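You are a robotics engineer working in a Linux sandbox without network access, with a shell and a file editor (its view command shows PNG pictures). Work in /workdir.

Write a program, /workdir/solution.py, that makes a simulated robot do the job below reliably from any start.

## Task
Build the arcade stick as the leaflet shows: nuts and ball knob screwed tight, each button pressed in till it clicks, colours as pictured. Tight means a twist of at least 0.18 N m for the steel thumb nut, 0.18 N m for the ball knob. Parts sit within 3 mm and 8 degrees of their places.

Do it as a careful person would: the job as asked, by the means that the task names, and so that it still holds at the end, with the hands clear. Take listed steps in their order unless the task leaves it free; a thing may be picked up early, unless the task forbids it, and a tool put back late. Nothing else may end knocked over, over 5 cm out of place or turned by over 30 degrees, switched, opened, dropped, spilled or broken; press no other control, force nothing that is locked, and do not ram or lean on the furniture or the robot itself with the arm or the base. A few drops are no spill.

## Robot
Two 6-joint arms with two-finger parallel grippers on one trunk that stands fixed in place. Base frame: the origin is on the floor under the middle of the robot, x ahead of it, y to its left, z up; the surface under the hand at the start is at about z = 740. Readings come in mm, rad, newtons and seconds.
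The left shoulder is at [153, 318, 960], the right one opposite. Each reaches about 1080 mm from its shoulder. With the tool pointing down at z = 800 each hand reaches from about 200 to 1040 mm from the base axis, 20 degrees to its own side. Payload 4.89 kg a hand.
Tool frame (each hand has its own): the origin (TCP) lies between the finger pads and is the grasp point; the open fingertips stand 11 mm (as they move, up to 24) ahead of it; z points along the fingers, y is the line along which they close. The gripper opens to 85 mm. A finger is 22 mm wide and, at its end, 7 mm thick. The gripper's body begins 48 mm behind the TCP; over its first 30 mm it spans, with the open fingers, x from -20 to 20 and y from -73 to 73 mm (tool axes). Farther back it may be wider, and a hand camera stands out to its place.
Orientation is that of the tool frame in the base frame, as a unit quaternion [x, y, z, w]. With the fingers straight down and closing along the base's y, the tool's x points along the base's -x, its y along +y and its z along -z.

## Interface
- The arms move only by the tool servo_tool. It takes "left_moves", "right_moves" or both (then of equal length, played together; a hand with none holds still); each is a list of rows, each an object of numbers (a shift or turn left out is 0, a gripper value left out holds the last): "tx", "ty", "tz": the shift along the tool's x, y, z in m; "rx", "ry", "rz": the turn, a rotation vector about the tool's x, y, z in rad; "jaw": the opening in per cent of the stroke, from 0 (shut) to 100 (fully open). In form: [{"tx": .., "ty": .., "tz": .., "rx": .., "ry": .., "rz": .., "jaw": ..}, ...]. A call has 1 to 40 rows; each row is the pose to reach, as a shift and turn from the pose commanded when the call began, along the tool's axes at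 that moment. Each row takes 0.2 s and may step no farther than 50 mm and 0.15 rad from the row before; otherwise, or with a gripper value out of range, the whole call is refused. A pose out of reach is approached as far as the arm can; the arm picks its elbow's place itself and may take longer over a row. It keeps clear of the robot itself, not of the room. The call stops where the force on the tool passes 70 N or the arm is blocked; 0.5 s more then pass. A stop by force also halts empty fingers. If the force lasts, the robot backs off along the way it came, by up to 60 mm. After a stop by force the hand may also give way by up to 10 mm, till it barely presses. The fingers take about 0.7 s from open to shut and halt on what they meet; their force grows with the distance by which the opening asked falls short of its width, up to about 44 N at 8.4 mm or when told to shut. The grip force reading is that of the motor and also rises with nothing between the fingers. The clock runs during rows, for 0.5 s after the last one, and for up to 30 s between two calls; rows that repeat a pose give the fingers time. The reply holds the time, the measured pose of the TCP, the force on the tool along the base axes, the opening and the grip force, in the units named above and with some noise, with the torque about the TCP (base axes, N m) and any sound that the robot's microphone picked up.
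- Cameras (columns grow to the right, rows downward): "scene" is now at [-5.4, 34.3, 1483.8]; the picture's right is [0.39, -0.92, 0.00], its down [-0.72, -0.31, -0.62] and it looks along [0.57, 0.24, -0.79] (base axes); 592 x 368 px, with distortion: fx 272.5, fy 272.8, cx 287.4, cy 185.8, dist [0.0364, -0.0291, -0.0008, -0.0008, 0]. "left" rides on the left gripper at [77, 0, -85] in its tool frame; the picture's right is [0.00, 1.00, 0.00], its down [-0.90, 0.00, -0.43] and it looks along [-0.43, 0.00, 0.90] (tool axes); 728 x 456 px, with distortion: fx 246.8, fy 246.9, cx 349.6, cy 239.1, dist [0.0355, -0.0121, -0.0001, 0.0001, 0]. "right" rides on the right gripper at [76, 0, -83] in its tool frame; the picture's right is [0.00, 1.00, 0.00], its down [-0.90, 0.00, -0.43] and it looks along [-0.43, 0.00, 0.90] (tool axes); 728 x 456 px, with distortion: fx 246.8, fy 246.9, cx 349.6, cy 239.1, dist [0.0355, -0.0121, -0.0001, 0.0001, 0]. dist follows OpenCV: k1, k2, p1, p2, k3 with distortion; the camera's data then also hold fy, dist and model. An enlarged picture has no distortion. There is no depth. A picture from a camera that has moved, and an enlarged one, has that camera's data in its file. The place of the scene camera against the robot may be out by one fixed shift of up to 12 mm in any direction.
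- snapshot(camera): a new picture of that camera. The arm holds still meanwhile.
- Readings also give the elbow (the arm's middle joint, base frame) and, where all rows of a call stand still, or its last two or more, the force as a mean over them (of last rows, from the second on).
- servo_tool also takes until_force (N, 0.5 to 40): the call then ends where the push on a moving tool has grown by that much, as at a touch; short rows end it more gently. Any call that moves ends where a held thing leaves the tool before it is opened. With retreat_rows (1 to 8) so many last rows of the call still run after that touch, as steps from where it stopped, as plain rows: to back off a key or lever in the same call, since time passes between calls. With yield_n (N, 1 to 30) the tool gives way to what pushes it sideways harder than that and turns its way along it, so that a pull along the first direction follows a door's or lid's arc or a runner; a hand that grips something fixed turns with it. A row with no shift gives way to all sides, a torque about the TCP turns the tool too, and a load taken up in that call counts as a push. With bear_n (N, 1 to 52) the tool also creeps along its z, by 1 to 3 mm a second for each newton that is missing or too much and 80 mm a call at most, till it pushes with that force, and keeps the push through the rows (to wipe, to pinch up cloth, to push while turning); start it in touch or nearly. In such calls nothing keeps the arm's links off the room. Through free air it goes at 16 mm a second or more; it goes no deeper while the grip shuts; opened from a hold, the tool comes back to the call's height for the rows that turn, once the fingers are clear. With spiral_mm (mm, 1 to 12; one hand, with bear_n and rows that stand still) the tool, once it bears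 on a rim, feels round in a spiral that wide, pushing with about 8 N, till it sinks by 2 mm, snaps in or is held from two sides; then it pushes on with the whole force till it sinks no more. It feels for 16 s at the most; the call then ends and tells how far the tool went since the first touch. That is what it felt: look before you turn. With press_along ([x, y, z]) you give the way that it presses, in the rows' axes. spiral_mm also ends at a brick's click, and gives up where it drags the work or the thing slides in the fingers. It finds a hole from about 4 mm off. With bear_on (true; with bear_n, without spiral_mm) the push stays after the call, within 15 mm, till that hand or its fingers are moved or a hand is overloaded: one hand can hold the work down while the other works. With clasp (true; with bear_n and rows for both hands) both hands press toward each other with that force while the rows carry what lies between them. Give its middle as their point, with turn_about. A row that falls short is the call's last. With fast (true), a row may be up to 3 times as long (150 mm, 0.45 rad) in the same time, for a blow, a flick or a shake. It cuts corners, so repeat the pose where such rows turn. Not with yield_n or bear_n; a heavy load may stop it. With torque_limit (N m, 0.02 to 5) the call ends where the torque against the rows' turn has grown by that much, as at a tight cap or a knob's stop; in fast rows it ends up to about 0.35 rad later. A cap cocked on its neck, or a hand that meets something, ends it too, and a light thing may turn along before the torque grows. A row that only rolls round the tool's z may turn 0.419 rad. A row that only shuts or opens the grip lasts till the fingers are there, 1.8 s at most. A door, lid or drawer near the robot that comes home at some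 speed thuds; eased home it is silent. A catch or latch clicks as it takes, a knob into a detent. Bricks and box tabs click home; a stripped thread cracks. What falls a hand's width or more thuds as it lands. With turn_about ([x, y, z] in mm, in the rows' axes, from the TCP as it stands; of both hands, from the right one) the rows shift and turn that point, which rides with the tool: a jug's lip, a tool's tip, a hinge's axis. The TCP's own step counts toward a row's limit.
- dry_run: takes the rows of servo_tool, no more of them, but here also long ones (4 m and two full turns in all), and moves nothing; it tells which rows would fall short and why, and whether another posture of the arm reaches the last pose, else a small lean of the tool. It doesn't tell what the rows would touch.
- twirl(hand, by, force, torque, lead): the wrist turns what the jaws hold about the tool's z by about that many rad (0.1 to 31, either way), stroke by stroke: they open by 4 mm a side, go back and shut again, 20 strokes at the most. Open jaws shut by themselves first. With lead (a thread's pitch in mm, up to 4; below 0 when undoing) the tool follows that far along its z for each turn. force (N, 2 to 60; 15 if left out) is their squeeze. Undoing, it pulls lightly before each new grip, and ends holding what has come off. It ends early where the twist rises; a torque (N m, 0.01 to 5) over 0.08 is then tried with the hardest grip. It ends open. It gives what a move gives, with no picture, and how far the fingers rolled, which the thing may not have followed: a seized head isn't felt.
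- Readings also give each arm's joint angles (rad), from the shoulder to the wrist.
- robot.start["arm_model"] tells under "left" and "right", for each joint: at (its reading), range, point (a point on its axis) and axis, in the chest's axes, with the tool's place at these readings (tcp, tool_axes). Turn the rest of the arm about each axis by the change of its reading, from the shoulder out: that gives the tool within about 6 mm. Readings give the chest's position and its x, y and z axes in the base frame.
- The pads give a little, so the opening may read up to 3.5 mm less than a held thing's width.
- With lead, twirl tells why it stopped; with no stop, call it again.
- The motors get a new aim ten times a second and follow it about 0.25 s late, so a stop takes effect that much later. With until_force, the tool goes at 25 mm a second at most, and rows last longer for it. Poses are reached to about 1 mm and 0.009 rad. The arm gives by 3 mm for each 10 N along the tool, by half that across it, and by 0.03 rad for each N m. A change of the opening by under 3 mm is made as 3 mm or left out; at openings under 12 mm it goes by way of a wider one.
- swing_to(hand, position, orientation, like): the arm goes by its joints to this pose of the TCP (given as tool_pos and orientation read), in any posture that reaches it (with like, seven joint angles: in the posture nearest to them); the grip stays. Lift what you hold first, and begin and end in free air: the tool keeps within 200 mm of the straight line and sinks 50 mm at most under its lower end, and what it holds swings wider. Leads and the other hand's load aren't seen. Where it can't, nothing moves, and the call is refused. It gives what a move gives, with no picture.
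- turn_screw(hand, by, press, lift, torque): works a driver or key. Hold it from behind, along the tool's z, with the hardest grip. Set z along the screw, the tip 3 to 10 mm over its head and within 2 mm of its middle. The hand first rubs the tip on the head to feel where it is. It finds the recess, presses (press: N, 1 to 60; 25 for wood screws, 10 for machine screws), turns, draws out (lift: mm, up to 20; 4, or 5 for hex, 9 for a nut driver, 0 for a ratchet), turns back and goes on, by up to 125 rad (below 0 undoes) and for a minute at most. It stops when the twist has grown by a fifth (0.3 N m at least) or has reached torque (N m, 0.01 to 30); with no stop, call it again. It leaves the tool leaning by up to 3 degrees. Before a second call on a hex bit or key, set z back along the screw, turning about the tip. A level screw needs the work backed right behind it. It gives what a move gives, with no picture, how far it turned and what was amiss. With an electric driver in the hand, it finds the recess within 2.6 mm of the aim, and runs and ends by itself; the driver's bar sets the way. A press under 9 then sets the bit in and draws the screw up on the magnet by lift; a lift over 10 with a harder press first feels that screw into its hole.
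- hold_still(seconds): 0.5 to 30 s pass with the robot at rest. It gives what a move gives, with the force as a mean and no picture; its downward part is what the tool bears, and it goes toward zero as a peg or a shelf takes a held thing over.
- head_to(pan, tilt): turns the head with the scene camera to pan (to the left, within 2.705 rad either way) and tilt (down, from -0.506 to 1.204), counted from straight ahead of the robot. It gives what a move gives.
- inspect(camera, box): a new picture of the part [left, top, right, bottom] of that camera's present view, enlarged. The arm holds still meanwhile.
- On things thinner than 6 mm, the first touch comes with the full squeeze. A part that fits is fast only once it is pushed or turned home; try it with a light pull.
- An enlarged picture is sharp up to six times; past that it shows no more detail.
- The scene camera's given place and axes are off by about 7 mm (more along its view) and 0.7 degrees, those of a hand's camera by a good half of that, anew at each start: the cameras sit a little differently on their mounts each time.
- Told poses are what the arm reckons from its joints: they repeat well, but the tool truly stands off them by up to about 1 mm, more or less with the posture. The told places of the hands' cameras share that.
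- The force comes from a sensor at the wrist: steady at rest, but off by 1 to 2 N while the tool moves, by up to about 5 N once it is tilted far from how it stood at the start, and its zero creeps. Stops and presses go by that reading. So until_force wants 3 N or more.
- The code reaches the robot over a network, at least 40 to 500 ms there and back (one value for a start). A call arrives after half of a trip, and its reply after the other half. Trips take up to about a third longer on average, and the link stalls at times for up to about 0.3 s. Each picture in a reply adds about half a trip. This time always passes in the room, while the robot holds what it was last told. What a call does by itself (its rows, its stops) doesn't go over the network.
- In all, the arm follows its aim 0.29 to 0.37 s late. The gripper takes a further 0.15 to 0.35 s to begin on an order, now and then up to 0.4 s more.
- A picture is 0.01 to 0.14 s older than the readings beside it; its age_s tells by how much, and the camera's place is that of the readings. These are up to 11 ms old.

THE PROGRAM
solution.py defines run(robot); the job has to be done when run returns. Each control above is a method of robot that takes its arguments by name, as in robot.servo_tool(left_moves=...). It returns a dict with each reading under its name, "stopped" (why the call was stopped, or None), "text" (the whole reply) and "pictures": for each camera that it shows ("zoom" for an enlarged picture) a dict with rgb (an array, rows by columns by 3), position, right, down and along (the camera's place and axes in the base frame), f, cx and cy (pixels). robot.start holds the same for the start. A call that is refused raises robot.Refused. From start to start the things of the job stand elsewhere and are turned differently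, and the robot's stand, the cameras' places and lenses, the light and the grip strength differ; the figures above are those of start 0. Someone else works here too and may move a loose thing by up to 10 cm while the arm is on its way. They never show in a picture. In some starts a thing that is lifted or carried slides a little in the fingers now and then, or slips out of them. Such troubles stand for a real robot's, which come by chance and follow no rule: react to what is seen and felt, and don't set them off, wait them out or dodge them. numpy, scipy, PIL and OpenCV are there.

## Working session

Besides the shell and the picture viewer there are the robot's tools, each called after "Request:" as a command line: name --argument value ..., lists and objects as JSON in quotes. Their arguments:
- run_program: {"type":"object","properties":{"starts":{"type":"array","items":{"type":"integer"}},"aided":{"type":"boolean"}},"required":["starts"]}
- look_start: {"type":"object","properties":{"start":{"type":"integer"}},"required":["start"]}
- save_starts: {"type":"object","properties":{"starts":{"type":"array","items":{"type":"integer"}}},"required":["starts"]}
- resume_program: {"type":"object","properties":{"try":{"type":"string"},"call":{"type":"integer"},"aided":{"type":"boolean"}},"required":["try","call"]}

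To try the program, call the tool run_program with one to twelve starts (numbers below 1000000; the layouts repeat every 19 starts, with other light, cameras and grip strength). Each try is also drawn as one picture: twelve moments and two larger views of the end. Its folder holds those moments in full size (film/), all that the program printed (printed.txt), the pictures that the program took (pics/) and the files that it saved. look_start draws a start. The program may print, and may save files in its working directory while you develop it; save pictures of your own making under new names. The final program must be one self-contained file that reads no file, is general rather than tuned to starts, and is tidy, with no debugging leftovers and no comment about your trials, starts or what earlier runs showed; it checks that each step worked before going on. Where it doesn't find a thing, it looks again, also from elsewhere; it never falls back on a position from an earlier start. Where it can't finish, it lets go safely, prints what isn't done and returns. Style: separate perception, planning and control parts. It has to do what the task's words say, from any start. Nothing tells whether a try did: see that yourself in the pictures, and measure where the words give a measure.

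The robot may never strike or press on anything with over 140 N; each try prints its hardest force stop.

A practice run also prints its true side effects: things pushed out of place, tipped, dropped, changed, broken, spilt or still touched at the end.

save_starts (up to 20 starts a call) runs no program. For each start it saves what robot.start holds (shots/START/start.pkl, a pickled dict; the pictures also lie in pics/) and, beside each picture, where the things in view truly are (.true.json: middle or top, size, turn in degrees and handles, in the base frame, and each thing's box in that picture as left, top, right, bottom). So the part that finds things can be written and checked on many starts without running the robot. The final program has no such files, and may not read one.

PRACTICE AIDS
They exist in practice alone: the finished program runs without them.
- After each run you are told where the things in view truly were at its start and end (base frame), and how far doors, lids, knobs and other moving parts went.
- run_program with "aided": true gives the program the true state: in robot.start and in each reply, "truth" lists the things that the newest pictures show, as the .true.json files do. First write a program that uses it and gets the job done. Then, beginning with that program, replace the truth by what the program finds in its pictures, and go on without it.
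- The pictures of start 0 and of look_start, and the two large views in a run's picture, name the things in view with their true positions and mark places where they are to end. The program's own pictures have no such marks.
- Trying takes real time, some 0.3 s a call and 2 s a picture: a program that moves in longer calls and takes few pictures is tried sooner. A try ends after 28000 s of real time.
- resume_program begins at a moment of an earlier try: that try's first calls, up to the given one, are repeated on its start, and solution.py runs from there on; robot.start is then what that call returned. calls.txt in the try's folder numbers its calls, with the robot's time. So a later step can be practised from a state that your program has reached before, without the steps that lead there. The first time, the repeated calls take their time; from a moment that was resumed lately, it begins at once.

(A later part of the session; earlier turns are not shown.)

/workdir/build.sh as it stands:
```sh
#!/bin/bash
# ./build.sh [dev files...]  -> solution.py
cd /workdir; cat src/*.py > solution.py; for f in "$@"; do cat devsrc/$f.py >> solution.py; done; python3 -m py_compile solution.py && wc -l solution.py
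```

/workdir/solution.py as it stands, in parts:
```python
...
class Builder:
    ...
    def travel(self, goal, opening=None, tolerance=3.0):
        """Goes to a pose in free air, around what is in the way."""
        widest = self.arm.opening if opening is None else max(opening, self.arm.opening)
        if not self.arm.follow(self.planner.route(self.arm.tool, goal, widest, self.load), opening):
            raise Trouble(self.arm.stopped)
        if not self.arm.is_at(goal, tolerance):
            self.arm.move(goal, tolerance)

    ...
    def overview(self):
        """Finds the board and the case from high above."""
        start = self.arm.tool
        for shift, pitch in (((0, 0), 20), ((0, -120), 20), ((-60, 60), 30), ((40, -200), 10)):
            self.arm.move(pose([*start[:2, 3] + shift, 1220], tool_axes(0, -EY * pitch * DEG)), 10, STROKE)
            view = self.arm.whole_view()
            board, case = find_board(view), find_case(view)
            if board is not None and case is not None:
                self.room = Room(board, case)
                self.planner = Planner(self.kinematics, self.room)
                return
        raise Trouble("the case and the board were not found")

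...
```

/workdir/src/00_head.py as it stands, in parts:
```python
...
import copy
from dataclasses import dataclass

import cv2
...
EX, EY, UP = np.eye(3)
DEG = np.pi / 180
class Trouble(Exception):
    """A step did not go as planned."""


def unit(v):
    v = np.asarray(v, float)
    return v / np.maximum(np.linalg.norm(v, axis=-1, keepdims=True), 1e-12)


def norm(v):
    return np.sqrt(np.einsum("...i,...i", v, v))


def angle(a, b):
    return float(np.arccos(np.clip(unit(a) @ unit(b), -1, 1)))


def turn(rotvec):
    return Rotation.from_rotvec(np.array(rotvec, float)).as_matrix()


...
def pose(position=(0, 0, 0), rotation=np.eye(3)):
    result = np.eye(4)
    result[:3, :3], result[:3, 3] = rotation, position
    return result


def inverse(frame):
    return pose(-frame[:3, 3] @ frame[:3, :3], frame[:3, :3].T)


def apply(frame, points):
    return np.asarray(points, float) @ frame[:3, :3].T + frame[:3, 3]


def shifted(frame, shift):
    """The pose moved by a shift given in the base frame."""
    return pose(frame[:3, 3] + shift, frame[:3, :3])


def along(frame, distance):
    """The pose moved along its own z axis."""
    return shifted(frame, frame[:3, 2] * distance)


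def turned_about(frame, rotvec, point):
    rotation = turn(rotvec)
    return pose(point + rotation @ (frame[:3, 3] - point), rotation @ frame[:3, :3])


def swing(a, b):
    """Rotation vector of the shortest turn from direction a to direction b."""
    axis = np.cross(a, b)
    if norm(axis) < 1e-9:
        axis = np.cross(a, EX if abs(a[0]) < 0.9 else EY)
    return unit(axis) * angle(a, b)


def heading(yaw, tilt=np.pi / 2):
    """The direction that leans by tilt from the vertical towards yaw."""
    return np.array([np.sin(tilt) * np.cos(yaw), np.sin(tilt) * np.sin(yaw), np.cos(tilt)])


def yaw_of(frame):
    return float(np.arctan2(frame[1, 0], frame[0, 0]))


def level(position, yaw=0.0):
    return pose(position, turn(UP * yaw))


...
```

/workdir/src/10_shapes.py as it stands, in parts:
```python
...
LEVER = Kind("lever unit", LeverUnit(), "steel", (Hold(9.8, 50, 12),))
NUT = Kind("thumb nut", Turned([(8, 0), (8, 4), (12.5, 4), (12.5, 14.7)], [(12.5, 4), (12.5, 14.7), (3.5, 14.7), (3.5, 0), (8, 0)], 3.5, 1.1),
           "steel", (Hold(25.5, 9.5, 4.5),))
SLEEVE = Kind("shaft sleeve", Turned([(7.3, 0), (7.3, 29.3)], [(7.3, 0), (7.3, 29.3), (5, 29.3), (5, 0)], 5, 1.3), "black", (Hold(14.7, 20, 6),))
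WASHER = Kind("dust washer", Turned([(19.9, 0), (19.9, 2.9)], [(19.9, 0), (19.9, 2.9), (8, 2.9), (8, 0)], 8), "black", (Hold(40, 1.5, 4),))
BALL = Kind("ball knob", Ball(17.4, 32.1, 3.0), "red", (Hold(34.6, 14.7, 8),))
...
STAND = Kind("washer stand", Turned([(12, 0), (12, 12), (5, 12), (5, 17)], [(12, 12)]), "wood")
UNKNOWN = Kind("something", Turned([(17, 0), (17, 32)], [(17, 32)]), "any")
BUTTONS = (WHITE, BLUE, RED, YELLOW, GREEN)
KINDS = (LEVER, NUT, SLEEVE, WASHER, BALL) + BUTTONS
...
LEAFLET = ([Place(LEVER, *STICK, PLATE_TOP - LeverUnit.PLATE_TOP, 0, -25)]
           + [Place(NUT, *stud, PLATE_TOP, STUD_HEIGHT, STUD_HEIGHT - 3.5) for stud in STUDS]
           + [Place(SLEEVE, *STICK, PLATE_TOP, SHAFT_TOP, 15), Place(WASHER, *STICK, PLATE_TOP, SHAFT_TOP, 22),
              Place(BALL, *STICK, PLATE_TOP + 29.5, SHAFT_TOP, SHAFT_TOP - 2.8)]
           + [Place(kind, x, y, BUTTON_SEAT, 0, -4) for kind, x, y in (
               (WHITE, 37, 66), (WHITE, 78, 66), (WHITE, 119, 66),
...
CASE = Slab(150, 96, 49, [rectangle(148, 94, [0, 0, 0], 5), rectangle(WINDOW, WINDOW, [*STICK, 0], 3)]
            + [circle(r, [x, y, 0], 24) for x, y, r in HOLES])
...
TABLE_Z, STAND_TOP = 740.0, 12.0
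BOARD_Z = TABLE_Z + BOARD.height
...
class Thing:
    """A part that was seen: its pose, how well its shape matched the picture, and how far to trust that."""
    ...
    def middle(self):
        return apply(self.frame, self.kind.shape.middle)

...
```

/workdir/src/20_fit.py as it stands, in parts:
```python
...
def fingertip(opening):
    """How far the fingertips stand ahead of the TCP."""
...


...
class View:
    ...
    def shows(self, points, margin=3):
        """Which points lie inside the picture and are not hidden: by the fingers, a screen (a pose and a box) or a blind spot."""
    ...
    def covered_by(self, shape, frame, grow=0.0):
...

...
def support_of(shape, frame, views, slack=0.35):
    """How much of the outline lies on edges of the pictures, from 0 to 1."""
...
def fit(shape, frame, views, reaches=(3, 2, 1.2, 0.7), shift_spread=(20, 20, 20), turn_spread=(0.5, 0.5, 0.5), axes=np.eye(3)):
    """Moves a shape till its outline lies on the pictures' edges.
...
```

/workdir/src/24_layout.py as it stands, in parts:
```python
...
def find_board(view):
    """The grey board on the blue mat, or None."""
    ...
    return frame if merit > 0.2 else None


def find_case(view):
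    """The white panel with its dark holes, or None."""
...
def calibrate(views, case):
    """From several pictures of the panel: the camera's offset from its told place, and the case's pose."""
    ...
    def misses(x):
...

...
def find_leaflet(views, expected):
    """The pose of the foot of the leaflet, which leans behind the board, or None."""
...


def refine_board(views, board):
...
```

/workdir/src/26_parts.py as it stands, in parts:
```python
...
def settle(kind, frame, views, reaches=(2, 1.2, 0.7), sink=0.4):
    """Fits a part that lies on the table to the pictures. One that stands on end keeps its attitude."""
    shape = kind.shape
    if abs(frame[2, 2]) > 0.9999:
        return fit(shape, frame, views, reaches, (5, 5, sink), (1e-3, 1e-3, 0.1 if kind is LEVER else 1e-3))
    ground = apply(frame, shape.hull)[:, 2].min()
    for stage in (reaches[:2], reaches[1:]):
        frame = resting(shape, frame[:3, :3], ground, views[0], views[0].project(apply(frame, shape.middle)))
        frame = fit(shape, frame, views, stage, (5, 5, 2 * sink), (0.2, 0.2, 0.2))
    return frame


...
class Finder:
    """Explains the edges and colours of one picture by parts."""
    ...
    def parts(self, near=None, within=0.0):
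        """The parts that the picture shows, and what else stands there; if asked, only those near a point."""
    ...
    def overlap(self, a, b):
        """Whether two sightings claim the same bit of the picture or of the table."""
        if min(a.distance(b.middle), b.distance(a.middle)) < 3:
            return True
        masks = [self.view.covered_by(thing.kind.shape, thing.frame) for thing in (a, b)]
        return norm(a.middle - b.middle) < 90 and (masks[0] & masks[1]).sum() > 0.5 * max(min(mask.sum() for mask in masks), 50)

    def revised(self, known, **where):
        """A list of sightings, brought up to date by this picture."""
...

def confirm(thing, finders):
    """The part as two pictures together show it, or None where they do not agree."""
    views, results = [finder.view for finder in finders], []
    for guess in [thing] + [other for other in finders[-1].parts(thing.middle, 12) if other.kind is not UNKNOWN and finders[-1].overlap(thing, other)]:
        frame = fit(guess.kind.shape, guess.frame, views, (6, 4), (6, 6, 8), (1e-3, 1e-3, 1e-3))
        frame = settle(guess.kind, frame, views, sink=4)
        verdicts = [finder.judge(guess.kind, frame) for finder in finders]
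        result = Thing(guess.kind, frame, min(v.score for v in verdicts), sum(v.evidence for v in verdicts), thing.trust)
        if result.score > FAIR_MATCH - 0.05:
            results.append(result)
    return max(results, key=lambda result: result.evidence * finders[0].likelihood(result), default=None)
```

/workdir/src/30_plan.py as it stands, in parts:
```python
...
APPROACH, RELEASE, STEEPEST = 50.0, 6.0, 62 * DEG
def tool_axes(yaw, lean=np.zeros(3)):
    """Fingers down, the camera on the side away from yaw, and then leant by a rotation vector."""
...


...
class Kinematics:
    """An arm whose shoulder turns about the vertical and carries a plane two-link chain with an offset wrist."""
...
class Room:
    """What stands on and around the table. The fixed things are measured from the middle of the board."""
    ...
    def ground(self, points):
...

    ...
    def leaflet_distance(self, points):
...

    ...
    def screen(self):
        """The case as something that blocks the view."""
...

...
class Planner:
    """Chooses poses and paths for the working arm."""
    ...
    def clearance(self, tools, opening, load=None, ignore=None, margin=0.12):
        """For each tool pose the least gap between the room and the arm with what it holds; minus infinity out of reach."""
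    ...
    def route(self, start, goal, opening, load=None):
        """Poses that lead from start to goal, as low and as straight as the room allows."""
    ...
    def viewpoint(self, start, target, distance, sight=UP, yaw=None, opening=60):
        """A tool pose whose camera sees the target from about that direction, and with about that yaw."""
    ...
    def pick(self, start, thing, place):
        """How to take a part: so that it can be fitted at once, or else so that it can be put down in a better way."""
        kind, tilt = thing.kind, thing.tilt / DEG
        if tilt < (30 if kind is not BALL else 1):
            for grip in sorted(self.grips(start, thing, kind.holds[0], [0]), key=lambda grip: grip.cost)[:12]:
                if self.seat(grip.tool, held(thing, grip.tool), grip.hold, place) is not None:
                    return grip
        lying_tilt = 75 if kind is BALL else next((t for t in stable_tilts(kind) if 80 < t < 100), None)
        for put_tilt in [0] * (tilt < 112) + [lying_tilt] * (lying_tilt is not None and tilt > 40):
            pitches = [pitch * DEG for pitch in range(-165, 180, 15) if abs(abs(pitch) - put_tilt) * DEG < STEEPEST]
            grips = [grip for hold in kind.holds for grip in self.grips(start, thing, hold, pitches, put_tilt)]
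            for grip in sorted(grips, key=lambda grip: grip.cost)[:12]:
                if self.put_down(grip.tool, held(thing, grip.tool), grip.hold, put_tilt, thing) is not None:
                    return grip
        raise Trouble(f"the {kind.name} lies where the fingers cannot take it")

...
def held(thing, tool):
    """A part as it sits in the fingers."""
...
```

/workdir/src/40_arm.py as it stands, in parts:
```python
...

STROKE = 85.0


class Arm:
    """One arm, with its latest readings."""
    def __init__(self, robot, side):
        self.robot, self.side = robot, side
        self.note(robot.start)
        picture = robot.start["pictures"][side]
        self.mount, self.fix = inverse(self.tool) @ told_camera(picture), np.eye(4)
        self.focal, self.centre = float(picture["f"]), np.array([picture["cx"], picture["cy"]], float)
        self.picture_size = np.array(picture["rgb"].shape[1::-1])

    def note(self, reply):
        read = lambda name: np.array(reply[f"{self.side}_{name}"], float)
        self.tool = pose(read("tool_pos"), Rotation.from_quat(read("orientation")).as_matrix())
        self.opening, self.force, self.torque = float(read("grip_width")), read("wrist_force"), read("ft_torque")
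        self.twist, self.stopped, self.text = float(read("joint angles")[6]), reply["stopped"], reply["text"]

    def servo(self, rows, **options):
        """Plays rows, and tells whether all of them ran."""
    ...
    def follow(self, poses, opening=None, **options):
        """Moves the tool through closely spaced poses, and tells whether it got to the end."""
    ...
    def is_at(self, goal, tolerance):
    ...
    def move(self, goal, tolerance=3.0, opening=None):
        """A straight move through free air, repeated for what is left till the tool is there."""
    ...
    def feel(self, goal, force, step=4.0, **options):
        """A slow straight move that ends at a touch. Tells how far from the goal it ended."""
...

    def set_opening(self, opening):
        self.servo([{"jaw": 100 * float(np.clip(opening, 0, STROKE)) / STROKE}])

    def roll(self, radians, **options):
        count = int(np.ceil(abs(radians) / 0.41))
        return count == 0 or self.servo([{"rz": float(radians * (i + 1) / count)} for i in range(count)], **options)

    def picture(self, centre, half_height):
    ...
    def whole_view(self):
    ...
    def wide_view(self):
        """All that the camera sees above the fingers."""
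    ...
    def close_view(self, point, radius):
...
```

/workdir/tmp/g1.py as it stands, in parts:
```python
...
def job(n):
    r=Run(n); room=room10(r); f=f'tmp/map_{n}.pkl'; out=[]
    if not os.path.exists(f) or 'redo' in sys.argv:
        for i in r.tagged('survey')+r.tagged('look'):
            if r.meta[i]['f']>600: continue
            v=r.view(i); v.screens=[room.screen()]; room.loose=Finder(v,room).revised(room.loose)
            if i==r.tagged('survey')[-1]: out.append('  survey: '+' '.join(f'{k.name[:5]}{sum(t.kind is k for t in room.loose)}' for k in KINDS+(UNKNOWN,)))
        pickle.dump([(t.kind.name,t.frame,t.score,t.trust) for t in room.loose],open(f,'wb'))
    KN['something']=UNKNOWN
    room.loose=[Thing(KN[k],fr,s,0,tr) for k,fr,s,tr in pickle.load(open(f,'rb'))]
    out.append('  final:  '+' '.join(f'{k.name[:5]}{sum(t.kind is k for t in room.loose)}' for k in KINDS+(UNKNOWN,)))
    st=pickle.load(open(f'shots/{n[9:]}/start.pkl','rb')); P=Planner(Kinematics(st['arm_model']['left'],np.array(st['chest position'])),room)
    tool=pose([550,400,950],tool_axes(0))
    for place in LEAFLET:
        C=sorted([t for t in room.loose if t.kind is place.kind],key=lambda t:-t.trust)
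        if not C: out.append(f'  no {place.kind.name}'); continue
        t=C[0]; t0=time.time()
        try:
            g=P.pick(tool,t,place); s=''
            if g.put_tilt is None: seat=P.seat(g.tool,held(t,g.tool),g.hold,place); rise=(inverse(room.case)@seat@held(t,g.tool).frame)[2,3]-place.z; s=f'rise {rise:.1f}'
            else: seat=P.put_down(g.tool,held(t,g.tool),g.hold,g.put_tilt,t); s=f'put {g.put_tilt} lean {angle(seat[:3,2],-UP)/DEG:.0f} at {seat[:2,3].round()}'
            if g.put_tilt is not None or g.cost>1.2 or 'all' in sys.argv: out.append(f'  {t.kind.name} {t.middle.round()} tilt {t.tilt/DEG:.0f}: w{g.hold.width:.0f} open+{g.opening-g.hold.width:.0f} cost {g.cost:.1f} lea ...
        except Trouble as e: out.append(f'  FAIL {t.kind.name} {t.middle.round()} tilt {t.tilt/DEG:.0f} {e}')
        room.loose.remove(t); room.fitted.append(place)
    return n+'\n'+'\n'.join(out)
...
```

View /workdir/tmp/a.png

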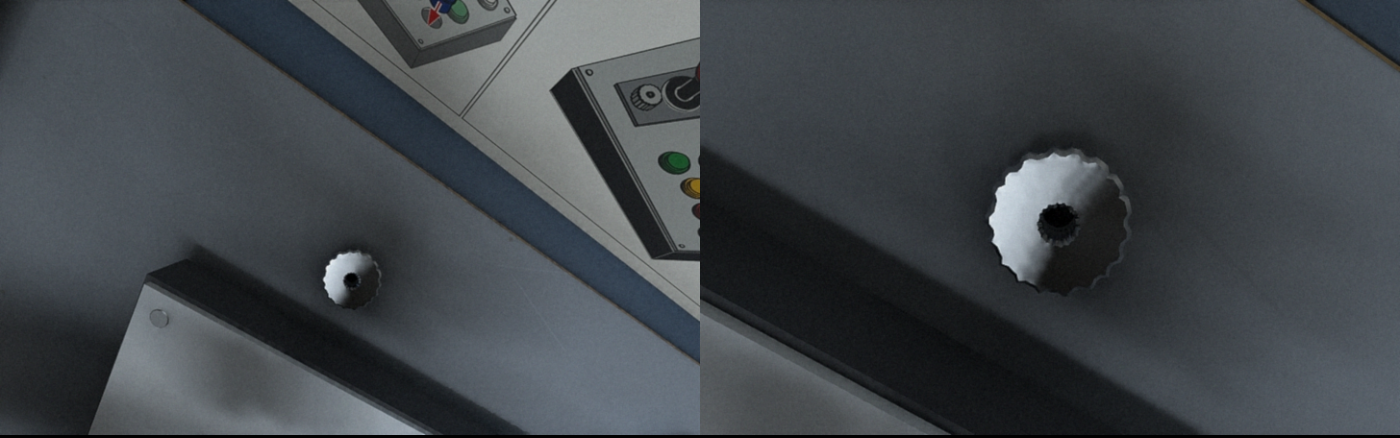

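```bash
cd /workdir && python3 - <<'E'
import re
p='src/26_parts.py'; s=open(p).read()
s=s.replace("""        if min(a.distance(b.middle), b.distance(a.middle)) < 3:
            return True
""","""        if any(one.distance(other.middle) < 3 or one.distance(apply(other.frame, other.kind.shape.hull)).min() < -4 for one, other in ((a, b), (b, a))):
            return True
""")
s=s.replace("""def confirm(thing, finders):""","""def fit_in_fingers(load, view):
    \"\"\"A held part as the picture shows it. It may have slid or swung between the pads, but not across them.\"\"\"
    shape, results = load.kind.shape, []
    spin = 0.1 if load.kind is LEVER else 1e-3
    for x, z, pitch in ((0, 0, 0), (0, 4, 0), (0, 8, 0), (4, 0, 0), (-4, 0, 0), (0, 2, 0.2), (0, 2, -0.2)):
        guess = view.tool @ shifted(turned_about(load.frame, EY * pitch, UP * fingertip(view.opening)), [x, 0, z])
        frame = fit(shape, guess, [view], (3, 2, 1.2, 0.7, 0.5), (2, 0.3, 1.5), (0.01, 1e-3 if load.kind is BALL else 0.1, spin), view.tool[:3, :3])
        results.append(Thing(load.kind, inverse(view.tool) @ frame, support_of(shape, frame, [view])))
    return max(results, key=lambda result: result.score - 0.01 * norm(result.middle - load.middle))


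def confirm(thing, finders):""")
open(p,'w').write(s)

p='src/40_arm.py'; s=open(p).read()
s=s.replace("STROKE = 85.0\n","STROKE, SQUEEZE, PITCH = 85.0, 5.0, 1.0\n")
s=s.replace("""        self.robot, self.side = robot, side
        self.note(robot.start)""","""        self.robot, self.side, self.clicks = robot, side, 0
        self.note(robot.start)""")
s=s.replace("""        self.opening, self.force, self.torque = float(read("grip_width")), read("wrist_force"), read("ft_torque")
        self.twist, self.stopped, self.text = float(read("joint angles")[6]), reply["stopped"], reply["text"]
""","""        self.opening, self.force, self.stopped = float(read("grip_width")), read("wrist_force"), reply["stopped"]
        self.twist = float(read("joint angles")[6])
        self.clicks += any(line.startswith("heard") and "snap" in line for line in reply["text"].splitlines())
""")
s=s.replace("""    def roll(self, radians, **options):
        count = int(np.ceil(abs(radians) / 0.41))
        return count == 0 or self.servo([{"rz": float(radians * (i + 1) / count)} for i in range(count)], **options)
""","""    def holds(self, width):
        return abs(self.opening - width) < SQUEEZE / 2

    def roll(self, radians):
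        count = int(np.ceil(abs(radians) / 0.41))
        return count == 0 or self.servo([{"rz": float(radians * (i + 1) / count)} for i in range(count)])

    def bear(self, force, direction, **options):
        \"\"\"Pushes with a steady force for a moment.\"\"\"
        self.servo([{"tz": 0.0}] * 10, bear_n=force, press_along=list(map(float, direction @ self.tool[:3, :3])), **options)

    def twirl(self, radians, torque):
        \"\"\"Turns the screw part between the fingers along its thread, and tells whether the twist reached that torque.\"\"\"
        self.note(self.robot.twirl(hand=self.side, by=float(radians), torque=torque, lead=PITCH * float(np.sign(radians))))
        return "rose to the torque" in (self.stopped or "")
""")
open(p,'w').write(s)
E
cat > src/50_job.py <<'E'
class Hand:
    """The working arm in the room: it gets about, and takes and puts parts."""

    OPEN = 60.0

    def __init__(self, arm, planner):
        self.arm, self.planner, self.room = arm, planner, planner.room
        self.load = self.hold = None

    def travel(self, goal, opening=None, tolerance=3.0):
        """Goes to a pose in free air, around what is in the way."""
        widest = self.arm.opening if opening is None else max(opening, self.arm.opening)
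        if not self.arm.follow(self.planner.route(self.arm.tool, goal, widest, self.load), opening):
            raise Trouble(self.arm.stopped)
        if not self.arm.is_at(goal, tolerance):
            self.arm.move(goal, tolerance)
        self.check_load()

    def check_load(self):
        if self.load is not None and not self.arm.holds(self.hold.width):
            raise Trouble(f"the {self.load.kind.name} is not between the fingers")

    def take(self, thing, grip):
        """Goes down from the approach pose, grips the part and lifts it."""
        arm = self.arm
        self.travel(along(grip.tool, -APPROACH), grip.opening, 1.0)
        if arm.feel(grip.tool, 5) > 3:
            raise Trouble(f"the fingers met something on their way to the {thing.kind.name}")
        arm.set_opening(grip.hold.width - SQUEEZE)
        self.load, self.hold = gripped(thing, arm.tool, grip.hold), grip.hold
        self.room.loose.remove(thing)
        self.check_load()
        arm.move(shifted(arm.tool, UP * max(self.room.case[2, 3] + 20 - thing.frame[2, 3], 40)), 5)
        self.check_load()

    def release(self, spare):
        """Opens the fingers, and gives the part as it was let go."""
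        thing = Thing(self.load.kind, self.arm.tool @ self.load.frame)
        self.load = None
        self.arm.set_opening(self.hold.width + spare)
        return thing

    def back_off(self, distance=APPROACH):
        self.arm.move(along(self.arm.tool, -distance), 5)

    def put_down(self, tilt):
        """Lays the held part on a free spot of the table, at that tilt."""
        tool = self.planner.put_down(self.arm.tool, self.load, self.hold, tilt)
        if tool is None:
            raise Trouble(f"there is no room to put the {self.load.kind.name} down")
        self.travel(shifted(tool, 45 * UP))
        if self.arm.feel(shifted(tool, 5 * UP), 4) < 2:
            self.arm.feel(shifted(tool, -4 * UP), 3, step=1.0)
        self.check_load()
        self.room.loose.append(self.release(14))
        self.back_off()


# ======================================================================================================================
# The job: finding out how things stand
# ======================================================================================================================

def park(robot, side):
    """Takes an arm that is not needed out of the way."""
    arm = Arm(robot, side)
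    shoulder = np.array(robot.start["arm_model"][side]["point"][0]) + robot.start["chest position"]
    arm.move(pose(shoulder + [340, 90 * np.sign(shoulder[1]), 150], arm.tool[:3, :3]), 10)


def overview(arm, shoulder):
    """Finds the board and the case from high above. Gives the room and the picture."""
    for x, y in ((390, 80), (300, 80), (480, 80), (390, 200), (390, -40)):
        arm.move(pose(shoulder + [x, y, 260], tool_axes(0)), 10, STROKE)
        view = arm.whole_view()
        board, case = find_board(view), find_case(view)
        if board is not None and case is not None:
            return Room(board, case), view
    raise Trouble("the case and the board were not found")


class Scout:
    """Takes the hand's camera about and keeps the knowledge of the room up to date."""

    NEAR_BOARD, WHOLE_MAT = ((-200, -500), (200, 480)), ((-360, -560), (320, 540))

    def __init__(self, hand):
        self.hand, self.arm, self.planner, self.room = hand, hand.arm, hand.planner, hand.room
        self.misses = []

    def screened(self, view):
        view.screens = [self.room.screen()]
        return view

    def look(self, target, distance, sight=UP, yaw=None):
        self.hand.travel(self.planner.viewpoint(self.arm.tool, target, distance, sight, yaw), None if self.hand.load else Hand.OPEN, 10)
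        return self.arm.wide_view()

    def get_acquainted(self, first_view):
        """Measures the camera's place on the hand, the case, the board and the leaflet, and maps the parts."""
        arm, room, views, mounts = self.arm, self.room, [], []
        for yaw, tilt, distance in ((-110, 25, 220), (-60, 0, 280), (-20, 35, 200), (30, 0, 190), (70, 30, 240), (130, 10, 220)):
            views.append(self.look(room.case[:3, 3], distance, heading(yaw * DEG + np.pi, tilt * DEG), yaw * DEG))
            mounts.append(inverse(arm.tool) @ views[-1].told)
        arm.mount = pose(np.mean(mounts, 0)[:3, 3], Rotation.from_matrix(np.array(mounts)[:, :3, :3]).mean().as_matrix())
        arm.fix, room.case = calibrate(views, room.case)
        for view in [first_view] + views:
            self.screened(view).camera = view.told @ arm.fix
        room.board = refine_board([first_view] + views, room.board)
        room.leaflet = room.board @ pose(Room.LEAFLET_FOOT)
        leaflet_view = self.screened(self.look(apply(room.board, [200, 0, 120]), 330, heading(np.pi, 0.9), 0))
        leaflet = find_leaflet([first_view, leaflet_view], room.leaflet)
        if leaflet is not None:
            room.leaflet, room.leaflet_doubt = leaflet, np.array([2.0, 2.0])
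        self.survey(*self.NEAR_BOARD)

    def survey(self, low, high, sight=UP):
        """Maps the parts on a stretch of the table, given from the middle of the board."""
        room = self.room
        x, y = np.meshgrid(np.arange(low[0], high[0] + 1, 20), np.arange(low[1], high[1] + 1, 20))
        cells = apply(room.board, np.stack([x.ravel(), y.ravel(), 0 * x.ravel()], 1))
        cells[:, 2] = room.ground(cells) + 12
        cells = cells[(CASE.distance(apply(inverse(room.case), cells)) > 12) & (room.leaflet_distance(cells) > 8)]
        while len(cells):
            patch = cells[(abs(cells - cells[0]) < (210, 290, 50)).all(1)]
            target = patch[np.argmin(norm(patch - patch.mean(0)))]
            done = norm(cells - target) < 50
            with suppress(Trouble):
                view = self.screened(self.look(target, 310, sight, yaw=0))
                room.loose = Finder(view, room).revised(room.loose)
                done |= (unit(view.eye - cells)[:, 2] > 0.7) & view.shows(cells, 40)
            cells = cells[~done]

    def examine(self, rough, sight):
        """Has a close look at a thing and what lies around it. Gives the picture's finder and the new sightings."""
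        if rough.kind is BALL and rough.tilt > 30 * DEG:
            sight = unit(UP * 0.9 - rough.frame[:3, 2])
        finder = Finder(self.screened(self.look(rough.middle, 270 if rough.kind is LEVER else 220, sight)), self.room)
        known, rough.trust = self.room.loose, 0.0
        self.room.loose = finder.revised(known, near=rough.middle, within=120)
        return finder, [thing for thing in self.room.loose if thing not in known]

    def is_doubtful(self, thing):
        needed = sum(place.kind is thing.kind for place in LEAFLET) - sum(place.kind is thing.kind for place in self.room.fitted)
        return thing.kind is not STAND and (thing.trust < 0.5 or sum(other.kind is thing.kind for other in self.room.loose) > needed)

    def awkwardness(self, thing, kind):
        return (10 * (thing.kind is not kind) + 2 * sum(norm(thing.middle - miss) < 30 for miss in self.misses)
                + (thing.tilt > 10 * DEG) - thing.trust + norm(thing.middle - self.arm.tool[:3, 3]) / 1000)

    def locate(self, kind):
        """Finds a part of this kind, looking ever wider and from other sides. Gives it with the finder of its close picture."""
        for area, yaw, tilt in ((None, 0, 0), (None, 0, 25), (self.NEAR_BOARD, 90, 20), (self.WHOLE_MAT, 0, 0), (self.WHOLE_MAT, -90, 20)):
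            sight, examined = heading(yaw * DEG + np.pi, tilt * DEG), []
            if area is not None:
                self.survey(*area, sight)
            while True:
                candidates = [thing for thing in self.room.loose if (thing.kind is kind or self.is_doubtful(thing))
                              and all(norm(thing.middle - point) > 15 for point in examined)]
                if not candidates:
                    break
                rough = min(candidates, key=lambda thing: self.awkwardness(thing, kind))
                examined.append(rough.middle)
                with suppress(Trouble):
                    finder, sightings = self.examine(rough, sight)
                    for thing in sightings:
                        if thing.kind is kind and norm(thing.middle - rough.middle) < 30:
                            return thing, finder
        raise Lost(f"no {kind.name} was found")

    def second_look(self, thing, finder):
        """Checks a part from where the hand is now, and puts the result in the map."""
        view = self.screened(self.arm.close_view(thing.middle, 85 if thing.kind is LEVER else 60))
        seen = confirm(thing, [finder, Finder(view, self.room)])
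        if seen is None:
            raise Trouble(f"the {thing.kind.name} is not as it was seen")
        self.room.loose[self.room.loose.index(thing)] = seen
        if seen.kind is not thing.kind:
            raise Trouble(f"what looked like a {thing.kind.name} is a {seen.kind.name}")
        return seen

    def masked(self, view, but=None):
        """The picture without what the held part and the fitted parts cover."""
        view, load = copy.copy(view), self.hand.load
        solids = [(place.kind.shape, self.room.case @ place.frame) for place in self.room.fitted if place.kind is not but]
        for shape, frame in solids + ([(load.kind.shape, view.tool @ load.frame)] if load else []):
            view.blind = view.blind | view.covered_by(shape, frame, 1.5)
        return view

    def track_case(self, view):
        """Brings the case's pose up to date, and tells whether the picture shows it where it was."""
        views = [self.masked(view)]
        case = fit(CASE, self.room.case, views, (4, 2.5, 1.5, 1, 0.7), (2, 2, 1), (0.005, 0.005, 0.01), self.room.case[:3, :3])
        if support_of(CASE, case, views) < 0.45:
            return False
        self.room.case = case
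        return True

    def find_case_again(self):
        for distance, yaw in ((400, 0), (420, 90), (420, -90)):
            self.look(self.room.case[:3, 3], distance, yaw=yaw * DEG)
            view = self.arm.whole_view()
            self.room.case = next(case for case in (find_case(view), self.room.case) if case is not None)
            if self.track_case(view):
                return
        raise Lost("the case is not where it was")

    def measure(self, place, view, height):
        """Where a picture shows a part on the case whose foot should be at about that height: its pose in the panel's frame, or None."""
        case, shape, views = self.room.case, place.kind.shape, [self.masked(view, place.kind)]
        frame = fit(shape, case @ pose((place.x, place.y, height)), views, (3, 2, 1.2, 0.7, 0.5), (0.5, 0.5, 3), (0.004, 0.004, 0.02), case[:3, :3])
        return inverse(case) @ frame if support_of(shape, frame, views) > 0.3 else None


# ======================================================================================================================
# The job: building the stick
# ======================================================================================================================

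class Builder:
    """Fits the parts one by one."""

    HOVER, TORQUE, TRIES = 35.0, 0.3, 6

    def __init__(self, hand, scout):
        self.hand, self.scout, self.arm, self.planner, self.room = hand, scout, hand.arm, hand.planner, hand.room

    def add(self, place):
        """Fetches a part, sets it in its place and makes it fast; starts afresh when a step goes wrong."""
        for _ in range(self.TRIES):
            try:
                self.fetch(place)
                aimed, height = self.set_in(place)
                break
            except Trouble as trouble:
                print(f"{place.kind.name}: {trouble}")
                self.recover()
        else:
            raise Lost(f"the {place.kind.name} could not be set in its place")
        if place.kind in BUTTONS:
            self.press_home(aimed)
        elif place.kind in (NUT, BALL):
            self.screw_tight(aimed, height)
        self.room.fitted.append(place)
        self.hand.back_off(35)

    def fetch(self, place):
        """Ends with a part in the fingers that can go in that place. One that lies badly is set upright first."""
        for _ in range(5):
            thing, finder = self.scout.locate(place.kind)
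            self.scout.misses.append(thing.middle)
            grip = self.planner.pick(self.arm.tool, thing, place)
            self.hand.travel(along(grip.tool, -APPROACH), grip.opening)
            thing = self.scout.second_look(thing, finder)
            grip = self.planner.pick(self.arm.tool, thing, place)
            self.hand.take(thing, grip)
            self.scout.misses.pop()
            if thing.kind is WASHER and thing.frame[2, 3] > BOARD_Z + STAND_TOP / 2:
                self.room.loose.append(Thing(STAND, shifted(thing.frame, -STAND_TOP * UP), trust=1.0))
            if grip.put_tilt is None:
                return
            self.hand.put_down(grip.put_tilt)
        raise Trouble("it does not stay upright")

    def foot_height(self, tool):
        return (inverse(self.room.case) @ tool @ self.hand.load.frame)[2, 3]

    def seat(self, place, height=None, keep_yaw=True):
        """The tool pose that has the held part over its place: with its foot at that height, or else as deep as it can go."""
        tool = self.planner.seat(self.arm.tool, self.hand.load, self.hand.hold, place, keep_yaw)
        if tool is None:
            raise Trouble("it cannot be set in as it is held")
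        return tool if height is None else shifted(tool, self.room.case[:3, 2] * (height - self.foot_height(tool)))

    def aim(self, place):
        """Hovers over the place and measures both it and the held part in one picture. Gives the place as it truly is."""
        hand, scout = self.hand, self.scout
        for _ in range(3):
            hand.travel(self.seat(place, place.entry + self.HOVER, False))
            hand.load = fit_in_fingers(hand.load, self.arm.close_view(apply(self.arm.tool, hand.load.middle), 1.3 * place.kind.shape.radius + 15))
            view = self.arm.wide_view()
            if scout.track_case(view):
                lever = scout.measure(LEAFLET[0], view, LEAFLET[0].z) if place.kind in (SLEEVE, WASHER, BALL) else None
                return place if lever is None else replace(place, x=lever[0, 3], y=lever[1, 3])
            scout.find_case_again()
        raise Trouble("its place was not seen")

    def set_in(self, place):
        """Lowers the held part into its place and lets go. Gives the place as it truly is, and the height of the part's foot."""
        arm, hand = self.arm, self.hand
        for _ in range(2):
            aimed = self.aim(place)
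            goal, normal = self.seat(aimed), self.room.case[:3, 2]
            arm.move(shifted(goal, normal * (place.entry + 4 - self.foot_height(goal))), 0.3)
            arm.feel(goal, 10, step=1.5)
            hand.check_load()
            if self.foot_height(arm.tool) > place.caught:
                arm.bear(10, -normal, spiral_mm=3)
                hand.check_load()
            height = self.foot_height(arm.tool)
            if height < place.caught:
                hand.release(RELEASE)
                return aimed, height
            arm.move(shifted(arm.tool, normal * (place.entry + 20 - height)))
        raise Trouble("it did not go into its place")

    def in_line(self, place, height):
        """The tool pose on the axis of a place, turned as the tool is now, with the TCP at that height over the panel."""
        rotation = turn(swing(self.arm.tool[:3, 2], -self.room.case[:3, 2])) @ self.arm.tool[:3, :3]
        return pose(apply(self.room.case, (place.x, place.y, height)), rotation)

    def press_home(self, place):
        """Presses a button in with the shut fingertips till it clicks."""
        arm, clicks, normal = self.arm, self.arm.clicks, self.room.case[:3, 2]
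        top = place.z + place.kind.shape.height + fingertip(0)
        arm.move(self.in_line(place, top + 16))
        arm.set_opening(0)
        if arm.feel(self.in_line(place, top - 5), 5, step=2) < 1.5:
            raise Lost(f"the {place.kind.name} is not in its hole")
        for force in (25, 35, 44, 52):
            arm.bear(force, -normal)
            if arm.clicks > clicks:
                return
        raise Lost(f"the {place.kind.name} did not click")

    def screw_tight(self, place, height):
        """Turns a nut or the ball down its thread till it sits on its seat and takes the torque."""
        arm, hold = self.arm, place.kind.holds[0]
        for _ in range(5):
            arm.move(self.in_line(place, height + hold.height - hold.depth + 1.5 + fingertip(hold.width)), 0.4)
            tight = arm.twirl(31, self.TORQUE)
            seen = self.scout.measure(place, arm.close_view(apply(self.room.case, (place.x, place.y, height + 8)), 35), max(height - 5, place.z))
            if seen is not None:
                height = seen[2, 3]
            if tight and height < place.z + 1.5:
                return
        raise Lost(f"the {place.kind.name} is not tight")

    def recover(self):
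        """Gets the hand clear and empty after a step that went wrong."""
        hand, arm = self.hand, self.arm
        if hand.load is not None and not arm.holds(hand.hold.width):
            thing = hand.release(14)
            self.room.loose.append(Thing(thing.kind, level([*thing.middle[:2], self.room.ground(thing.middle)])))
        if self.planner.clearance([arm.tool], arm.opening, hand.load, margin=-1)[0] < 15:
            with suppress(Trouble):
                hand.back_off() if hand.load is None else arm.move(shifted(arm.tool, APPROACH * UP), 5)
        if hand.load is not None:
            try:
                hand.put_down(0)
            except Trouble as trouble:
                print(trouble)


def run(robot):
    park(robot, "right")
    arm = Arm(robot, "left")
    kinematics = Kinematics(robot.start["arm_model"]["left"], np.array(robot.start["chest position"]))
    room, view = overview(arm, kinematics.shoulder)
    hand = Hand(arm, Planner(kinematics, room))
    scout = Scout(hand)
    scout.get_acquainted(view)
    builder = Builder(hand, scout)
    for place in LEAFLET:
        builder.add(place)
    hand.back_off(60)
E
python3 - <<'E'
p='/workdir/src/00_head.py'; s=open(p).read()
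s=s.replace("from dataclasses import dataclass\n","from contextlib import suppress\nfrom dataclasses import dataclass, replace\n")
s=s.replace('''    """A step did not go as planned."""
''','''    """A step did not go as planned, and may be tried again."""


class Lost(Exception):
    """A step cannot be done."""
''')
open(p,'w').write(s)
p='/workdir/src/30_plan.py'; s=open(p).read()
s=s.rstrip('\n')+'''


def gripped(thing, tool, hold):
    """A part as it sits in the fingers once the pads have centred it and laid its side flat."""
    frame = held(thing, tool).frame
    contact = apply(frame, UP * hold.height)
    if thing.kind is not BALL:
        frame = turned_about(frame, swing(frame[:3, 2], frame[:3, 2] * [1, 0, 1]), contact)
    return Thing(thing.kind, shifted(frame, -contact[1] * EY))


'''
open(p,'w').write(s)
E
cat > devsrc/record.py <<'E'


# ---------------- development recorder ----------------
import pickle, time, traceback, functools
np.set_printoptions(precision=1, suppress=True, linewidth=170)
REC = dict(views=[], calls=[], tag='', truth=None, clock=0, log=[], hand=None)
class Spy:
    def __init__(s, robot): s._r = robot; s.start = robot.start; s.Refused = robot.Refused; REC['truth'] = robot.start.get('truth')
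    def __getattr__(s, name):
        def call(**kw):
            r = getattr(s._r, name)(**kw)
            if r.get('truth') is not None: REC['truth'] = r['truth']
            REC['clock'] = r.get('clock', REC['clock'])
            REC['calls'].append((name, kw, {k: v for k, v in r.items() if k not in ('pictures', 'truth')}))
            for line in r['text'].splitlines():
                if line.startswith('heard') or 'left the' in line: log('   ', line[:150])
            return r
        return call
def plain(t): return None if t is None else (t.kind.name, t.frame, t.score, t.trust)
def snapshot():
    h = REC['hand']
    if h is None: return None
    room = h.room
    return dict(board=room.board, case=room.case, leaflet=room.leaflet, doubt=room.leaflet_doubt, loose=[plain(t) for t in room.loose], load=plain(h.load),
                fitted=[LEAFLET.index(p) for p in room.fitted])
_picture = Arm.picture
def picture(self, *a):
    v = _picture(self, *a); v.index = len(REC['views'])
    REC['views'].append(dict(tag=REC['tag'], told=v.told, tool=self.tool, mount=self.mount, fix=self.fix, f=v.f, centre=v.centre, opening=v.opening,
        truth=REC['truth'], clock=REC['clock'], call=len(REC['calls']), caller=[f.name for f in traceback.extract_stack()[:-1] if f.name != 'traced'][-6:], room=snapshot()))
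    return v
Arm.picture = picture
def dump():
    pickle.dump({k: v for k, v in REC.items() if k != 'hand'}, open('rec.pkl', 'wb')); open('log.txt', 'w').write('\n'.join(REC['log']))
def log(*a):
    REC['log'].append('[%d s c%d p%d] ' % (REC['clock'], len(REC['calls']), len(REC['views'])) + ' '.join(map(str, a)))
_print = print
def print(*a):
    log('PRINT', *a); _print(REC['log'][-1][:200])
def show(x):
    if isinstance(x, Thing): return f'<{x.kind.name} {x.middle} t{x.tilt / DEG:.0f} s{x.score:.2f} tr{x.trust:.2f}>'
    if isinstance(x, Place): return f'<place {x.kind.name} {x.x:.2f} {x.y:.2f}>'
    if isinstance(x, Grip): return f'<grip w{x.hold.width} o{x.opening:.0f} lean{angle(x.tool[:3, 2], -UP) / DEG:.0f} c{x.cost:.1f} put{x.put_tilt}>'
    if isinstance(x, Kind): return x.name
    if isinstance(x, np.ndarray): return str(x[:3, 3]) if x.shape == (4, 4) else str(x)
    if isinstance(x, (tuple, list)): return '(' + ' '.join(show(y) for y in x) + ')'
    if isinstance(x, float): return f'{x:.2f}'
    return str(x) if isinstance(x, (int, str, bool, np.bool_, type(None))) else '.'
def trace(owner, name, extra=lambda *a: ''):
    f = globals()[name] if owner is None else getattr(owner, name)
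    def traced(*a, **k):
        t = time.process_time()
        try: r = f(*a, **k)
        except Exception as e: log(name, show(a[owner is not None:]), 'RAISED', repr(e)[:200]); raise
        log(name, show(a[owner is not None:]), k or '', '->', show(r), extra(*a), 'cpu %.1f' % (time.process_time() - t) if time.process_time() - t > 1 else ''); return r
    globals().__setitem__(name, traced) if owner is None else setattr(owner, name, traced)
def armstate(arm, *a): return f'at {arm.tool[:3, 3]} F{arm.force} w{arm.opening} q{arm.twist:.2f} {(arm.stopped or "")[:90]} ' + ' '.join(l for l in REC['calls'][-1][2]['text'].splitlines() if l.split(':')[0] in ('fingers rolled', 'strokes') or 'touch' in l)
for _n in ('feel', 'bear', 'twirl', 'set_opening'): trace(Arm, _n, armstate)
for _n in ('examine', 'locate', 'second_look', 'measure', 'find_case_again'): trace(Scout, _n)
trace(Scout, 'survey', lambda s, *a: ' '.join(f'{k.name[:5]}{sum(t.kind is k for t in s.room.loose)}' for k in KINDS + (UNKNOWN,)))
trace(Scout, 'track_case', lambda s, v: f'{np.round(s.room.case[:3, 3], 2).tolist()} yaw {yaw_of(s.room.case) / DEG:.2f} tilt {angle(s.room.case[:3, 2], UP) / DEG:.2f} sup {support_of(CASE, s.room.case, [s.masked(v)]):.2f}')
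trace(Planner, 'pick'); trace(Hand, 'put_down'); trace(None, 'fit_in_fingers')
for _n in ('set_in', 'recover'): trace(Builder, _n)
_init = Hand.__init__
def init(self, *a): _init(self, *a); REC['hand'] = self
Hand.__init__ = init
_add = Builder.add
def add(self, place): REC['tag'] = '%d %s' % (LEAFLET.index(place), place.kind.name); log('=====', REC['tag']); _add(self, place); dump()
Builder.add = add
_run = run
def run(robot):
    try: _run(Spy(robot))
    except Exception as e: log(traceback.format_exc()); print('FAILED', repr(e))
    finally: print('end', len(REC['hand'].room.fitted) if REC['hand'] else None); dump()
E
./build.sh record && cat runs/010_start0/calls.txt | head -5; python3 - <<'E'
import pickle
r=pickle.load(open('/workdir/runs/010_start0/rec.pkl','rb'))
print(r['calls'][2][2]); print(r['calls'][3][2]); print(r['views'][20]['truth'][:2])
E
```

```text
1846 solution.py
1 3.1 s servo_tool
2 4.7 s servo_tool
3 4.8 s inspect
4 10.2 s servo_tool
5 10.3 s inspect
{'stopped': None, 'text': '0.98 times; it has an f, cx and cy of its own', '0.98 times; it has an f, cx and cy of its own': ''}
{'stopped': None, 'text': "clock: 10.2\nleft_tool_pos: [475.9, 467.0, 937.5]\nleft_orientation: [0.801, 0.558, -0.176, 0.125]\nleft_wrist_force: [0.7, 0.9, 0.4]\nleft_ft_torque: [-0.06, 0.05, -0.05]\nleft_grip_width: 60.5\nleft_finger_force: 0.1\nleft_joint angles: [-0.595, 0.042, 0.0, 2.042, 1.726, 1.319, -2.566]\nleft_elbow: [79.3, 423.8, 1385.1]\nright_tool_pos: [399.7, -509.5, 1109.8]\nright_orientation: [0.0, 1.0, 0.0, 0.001]\nright_wrist_force: [-0.2, 0.3, 0.1]\nright_ft_torque: [-0.02, -0.02, 0.01]\nright_grip_width: 85.1\nright_finger_force: 0.0\nright_joint angles: [-0.649, -0.405, 0.0, 1.974, 1.569, 1.569, -0.651]\nright_elbow: [-68.9, -313.3, 1351.1]\nleft joints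 allow a turn about the tool's z of: [0.349, -5.585]\nchest position: [0.1, 0.2, 960.0]\nchest axes: [[1.0, 0.0, 0.0], [0.0, 1.0, 0.0], [0.0, 0.0, 1.0]]\nhead pan, tilt: [0.401, 0.906]", 'clock': 10.2, 'left_tool_pos': [475.9, 467.0, 937.5], 'left_orientation': [0.801, 0.558, -0.176, 0.125], 'left_wrist_force': [0.7, 0.9, 0.4], 'left_ft_torque': [-0.06, 0.05, -0.05], 'left_grip_width': 60.5, 'left_finger_force': 0.1, 'left_joint angles': [-0.595, 0.042, 0.0, 2.042, 1.726, 1.319, -2.566], 'left_elbow': [79.3, 423.8, 1385.1], 'right_tool_pos': [399.7, -509.5, 1109.8], 'right_orientation': [0.0, 1.0, 0.0, 0.001], 'right_wrist_force': [-0.2, 0.3, 0.1], 'right_ft_torque': [-0.02, -0.02, 0.01], 'right_grip_width': 85.1, 'right_finger_force': 0.0, 'right_joint angles': [-0.649, -0.405, 0.0, 1.974, 1.569, 1.569, -0.651], 'right_elbow': [-68.9, -313.3, 1351.1], "left joints allow a turn about the tool's z of": [0.349, -5.585], 'chest position': [0.1, 0.2, 960.0], 'chest axes': [[1.0, 0.0, 0.0], [0.0, 1.0, 0.0], [0.0, 0.0, 1.0]], 'head pan, tilt': [0.401, 0.906]}
[{'name': 'arcade stick case', 'centre': [464.0, 452.0, 780.0], 'size': [300.0, 192.0, 66.0], 'yaw': 12.0, 'tilt': 3, 'foot_top_z': [739.0, 822.0]}, {'name': 'lever unit', 'centre': [450.0, 671.0, 776.0], 'size': [54.0, 120.0, 72.0], 'yaw': 89.0, 'tilt': 0, 'foot_top_z': [740.0, 812.0]}]
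```

```bash
cd /workdir && (python3 -m pyflakes solution.py || true) 2>&1 | head
```

```text
python3.13: No module named pyflakes
```

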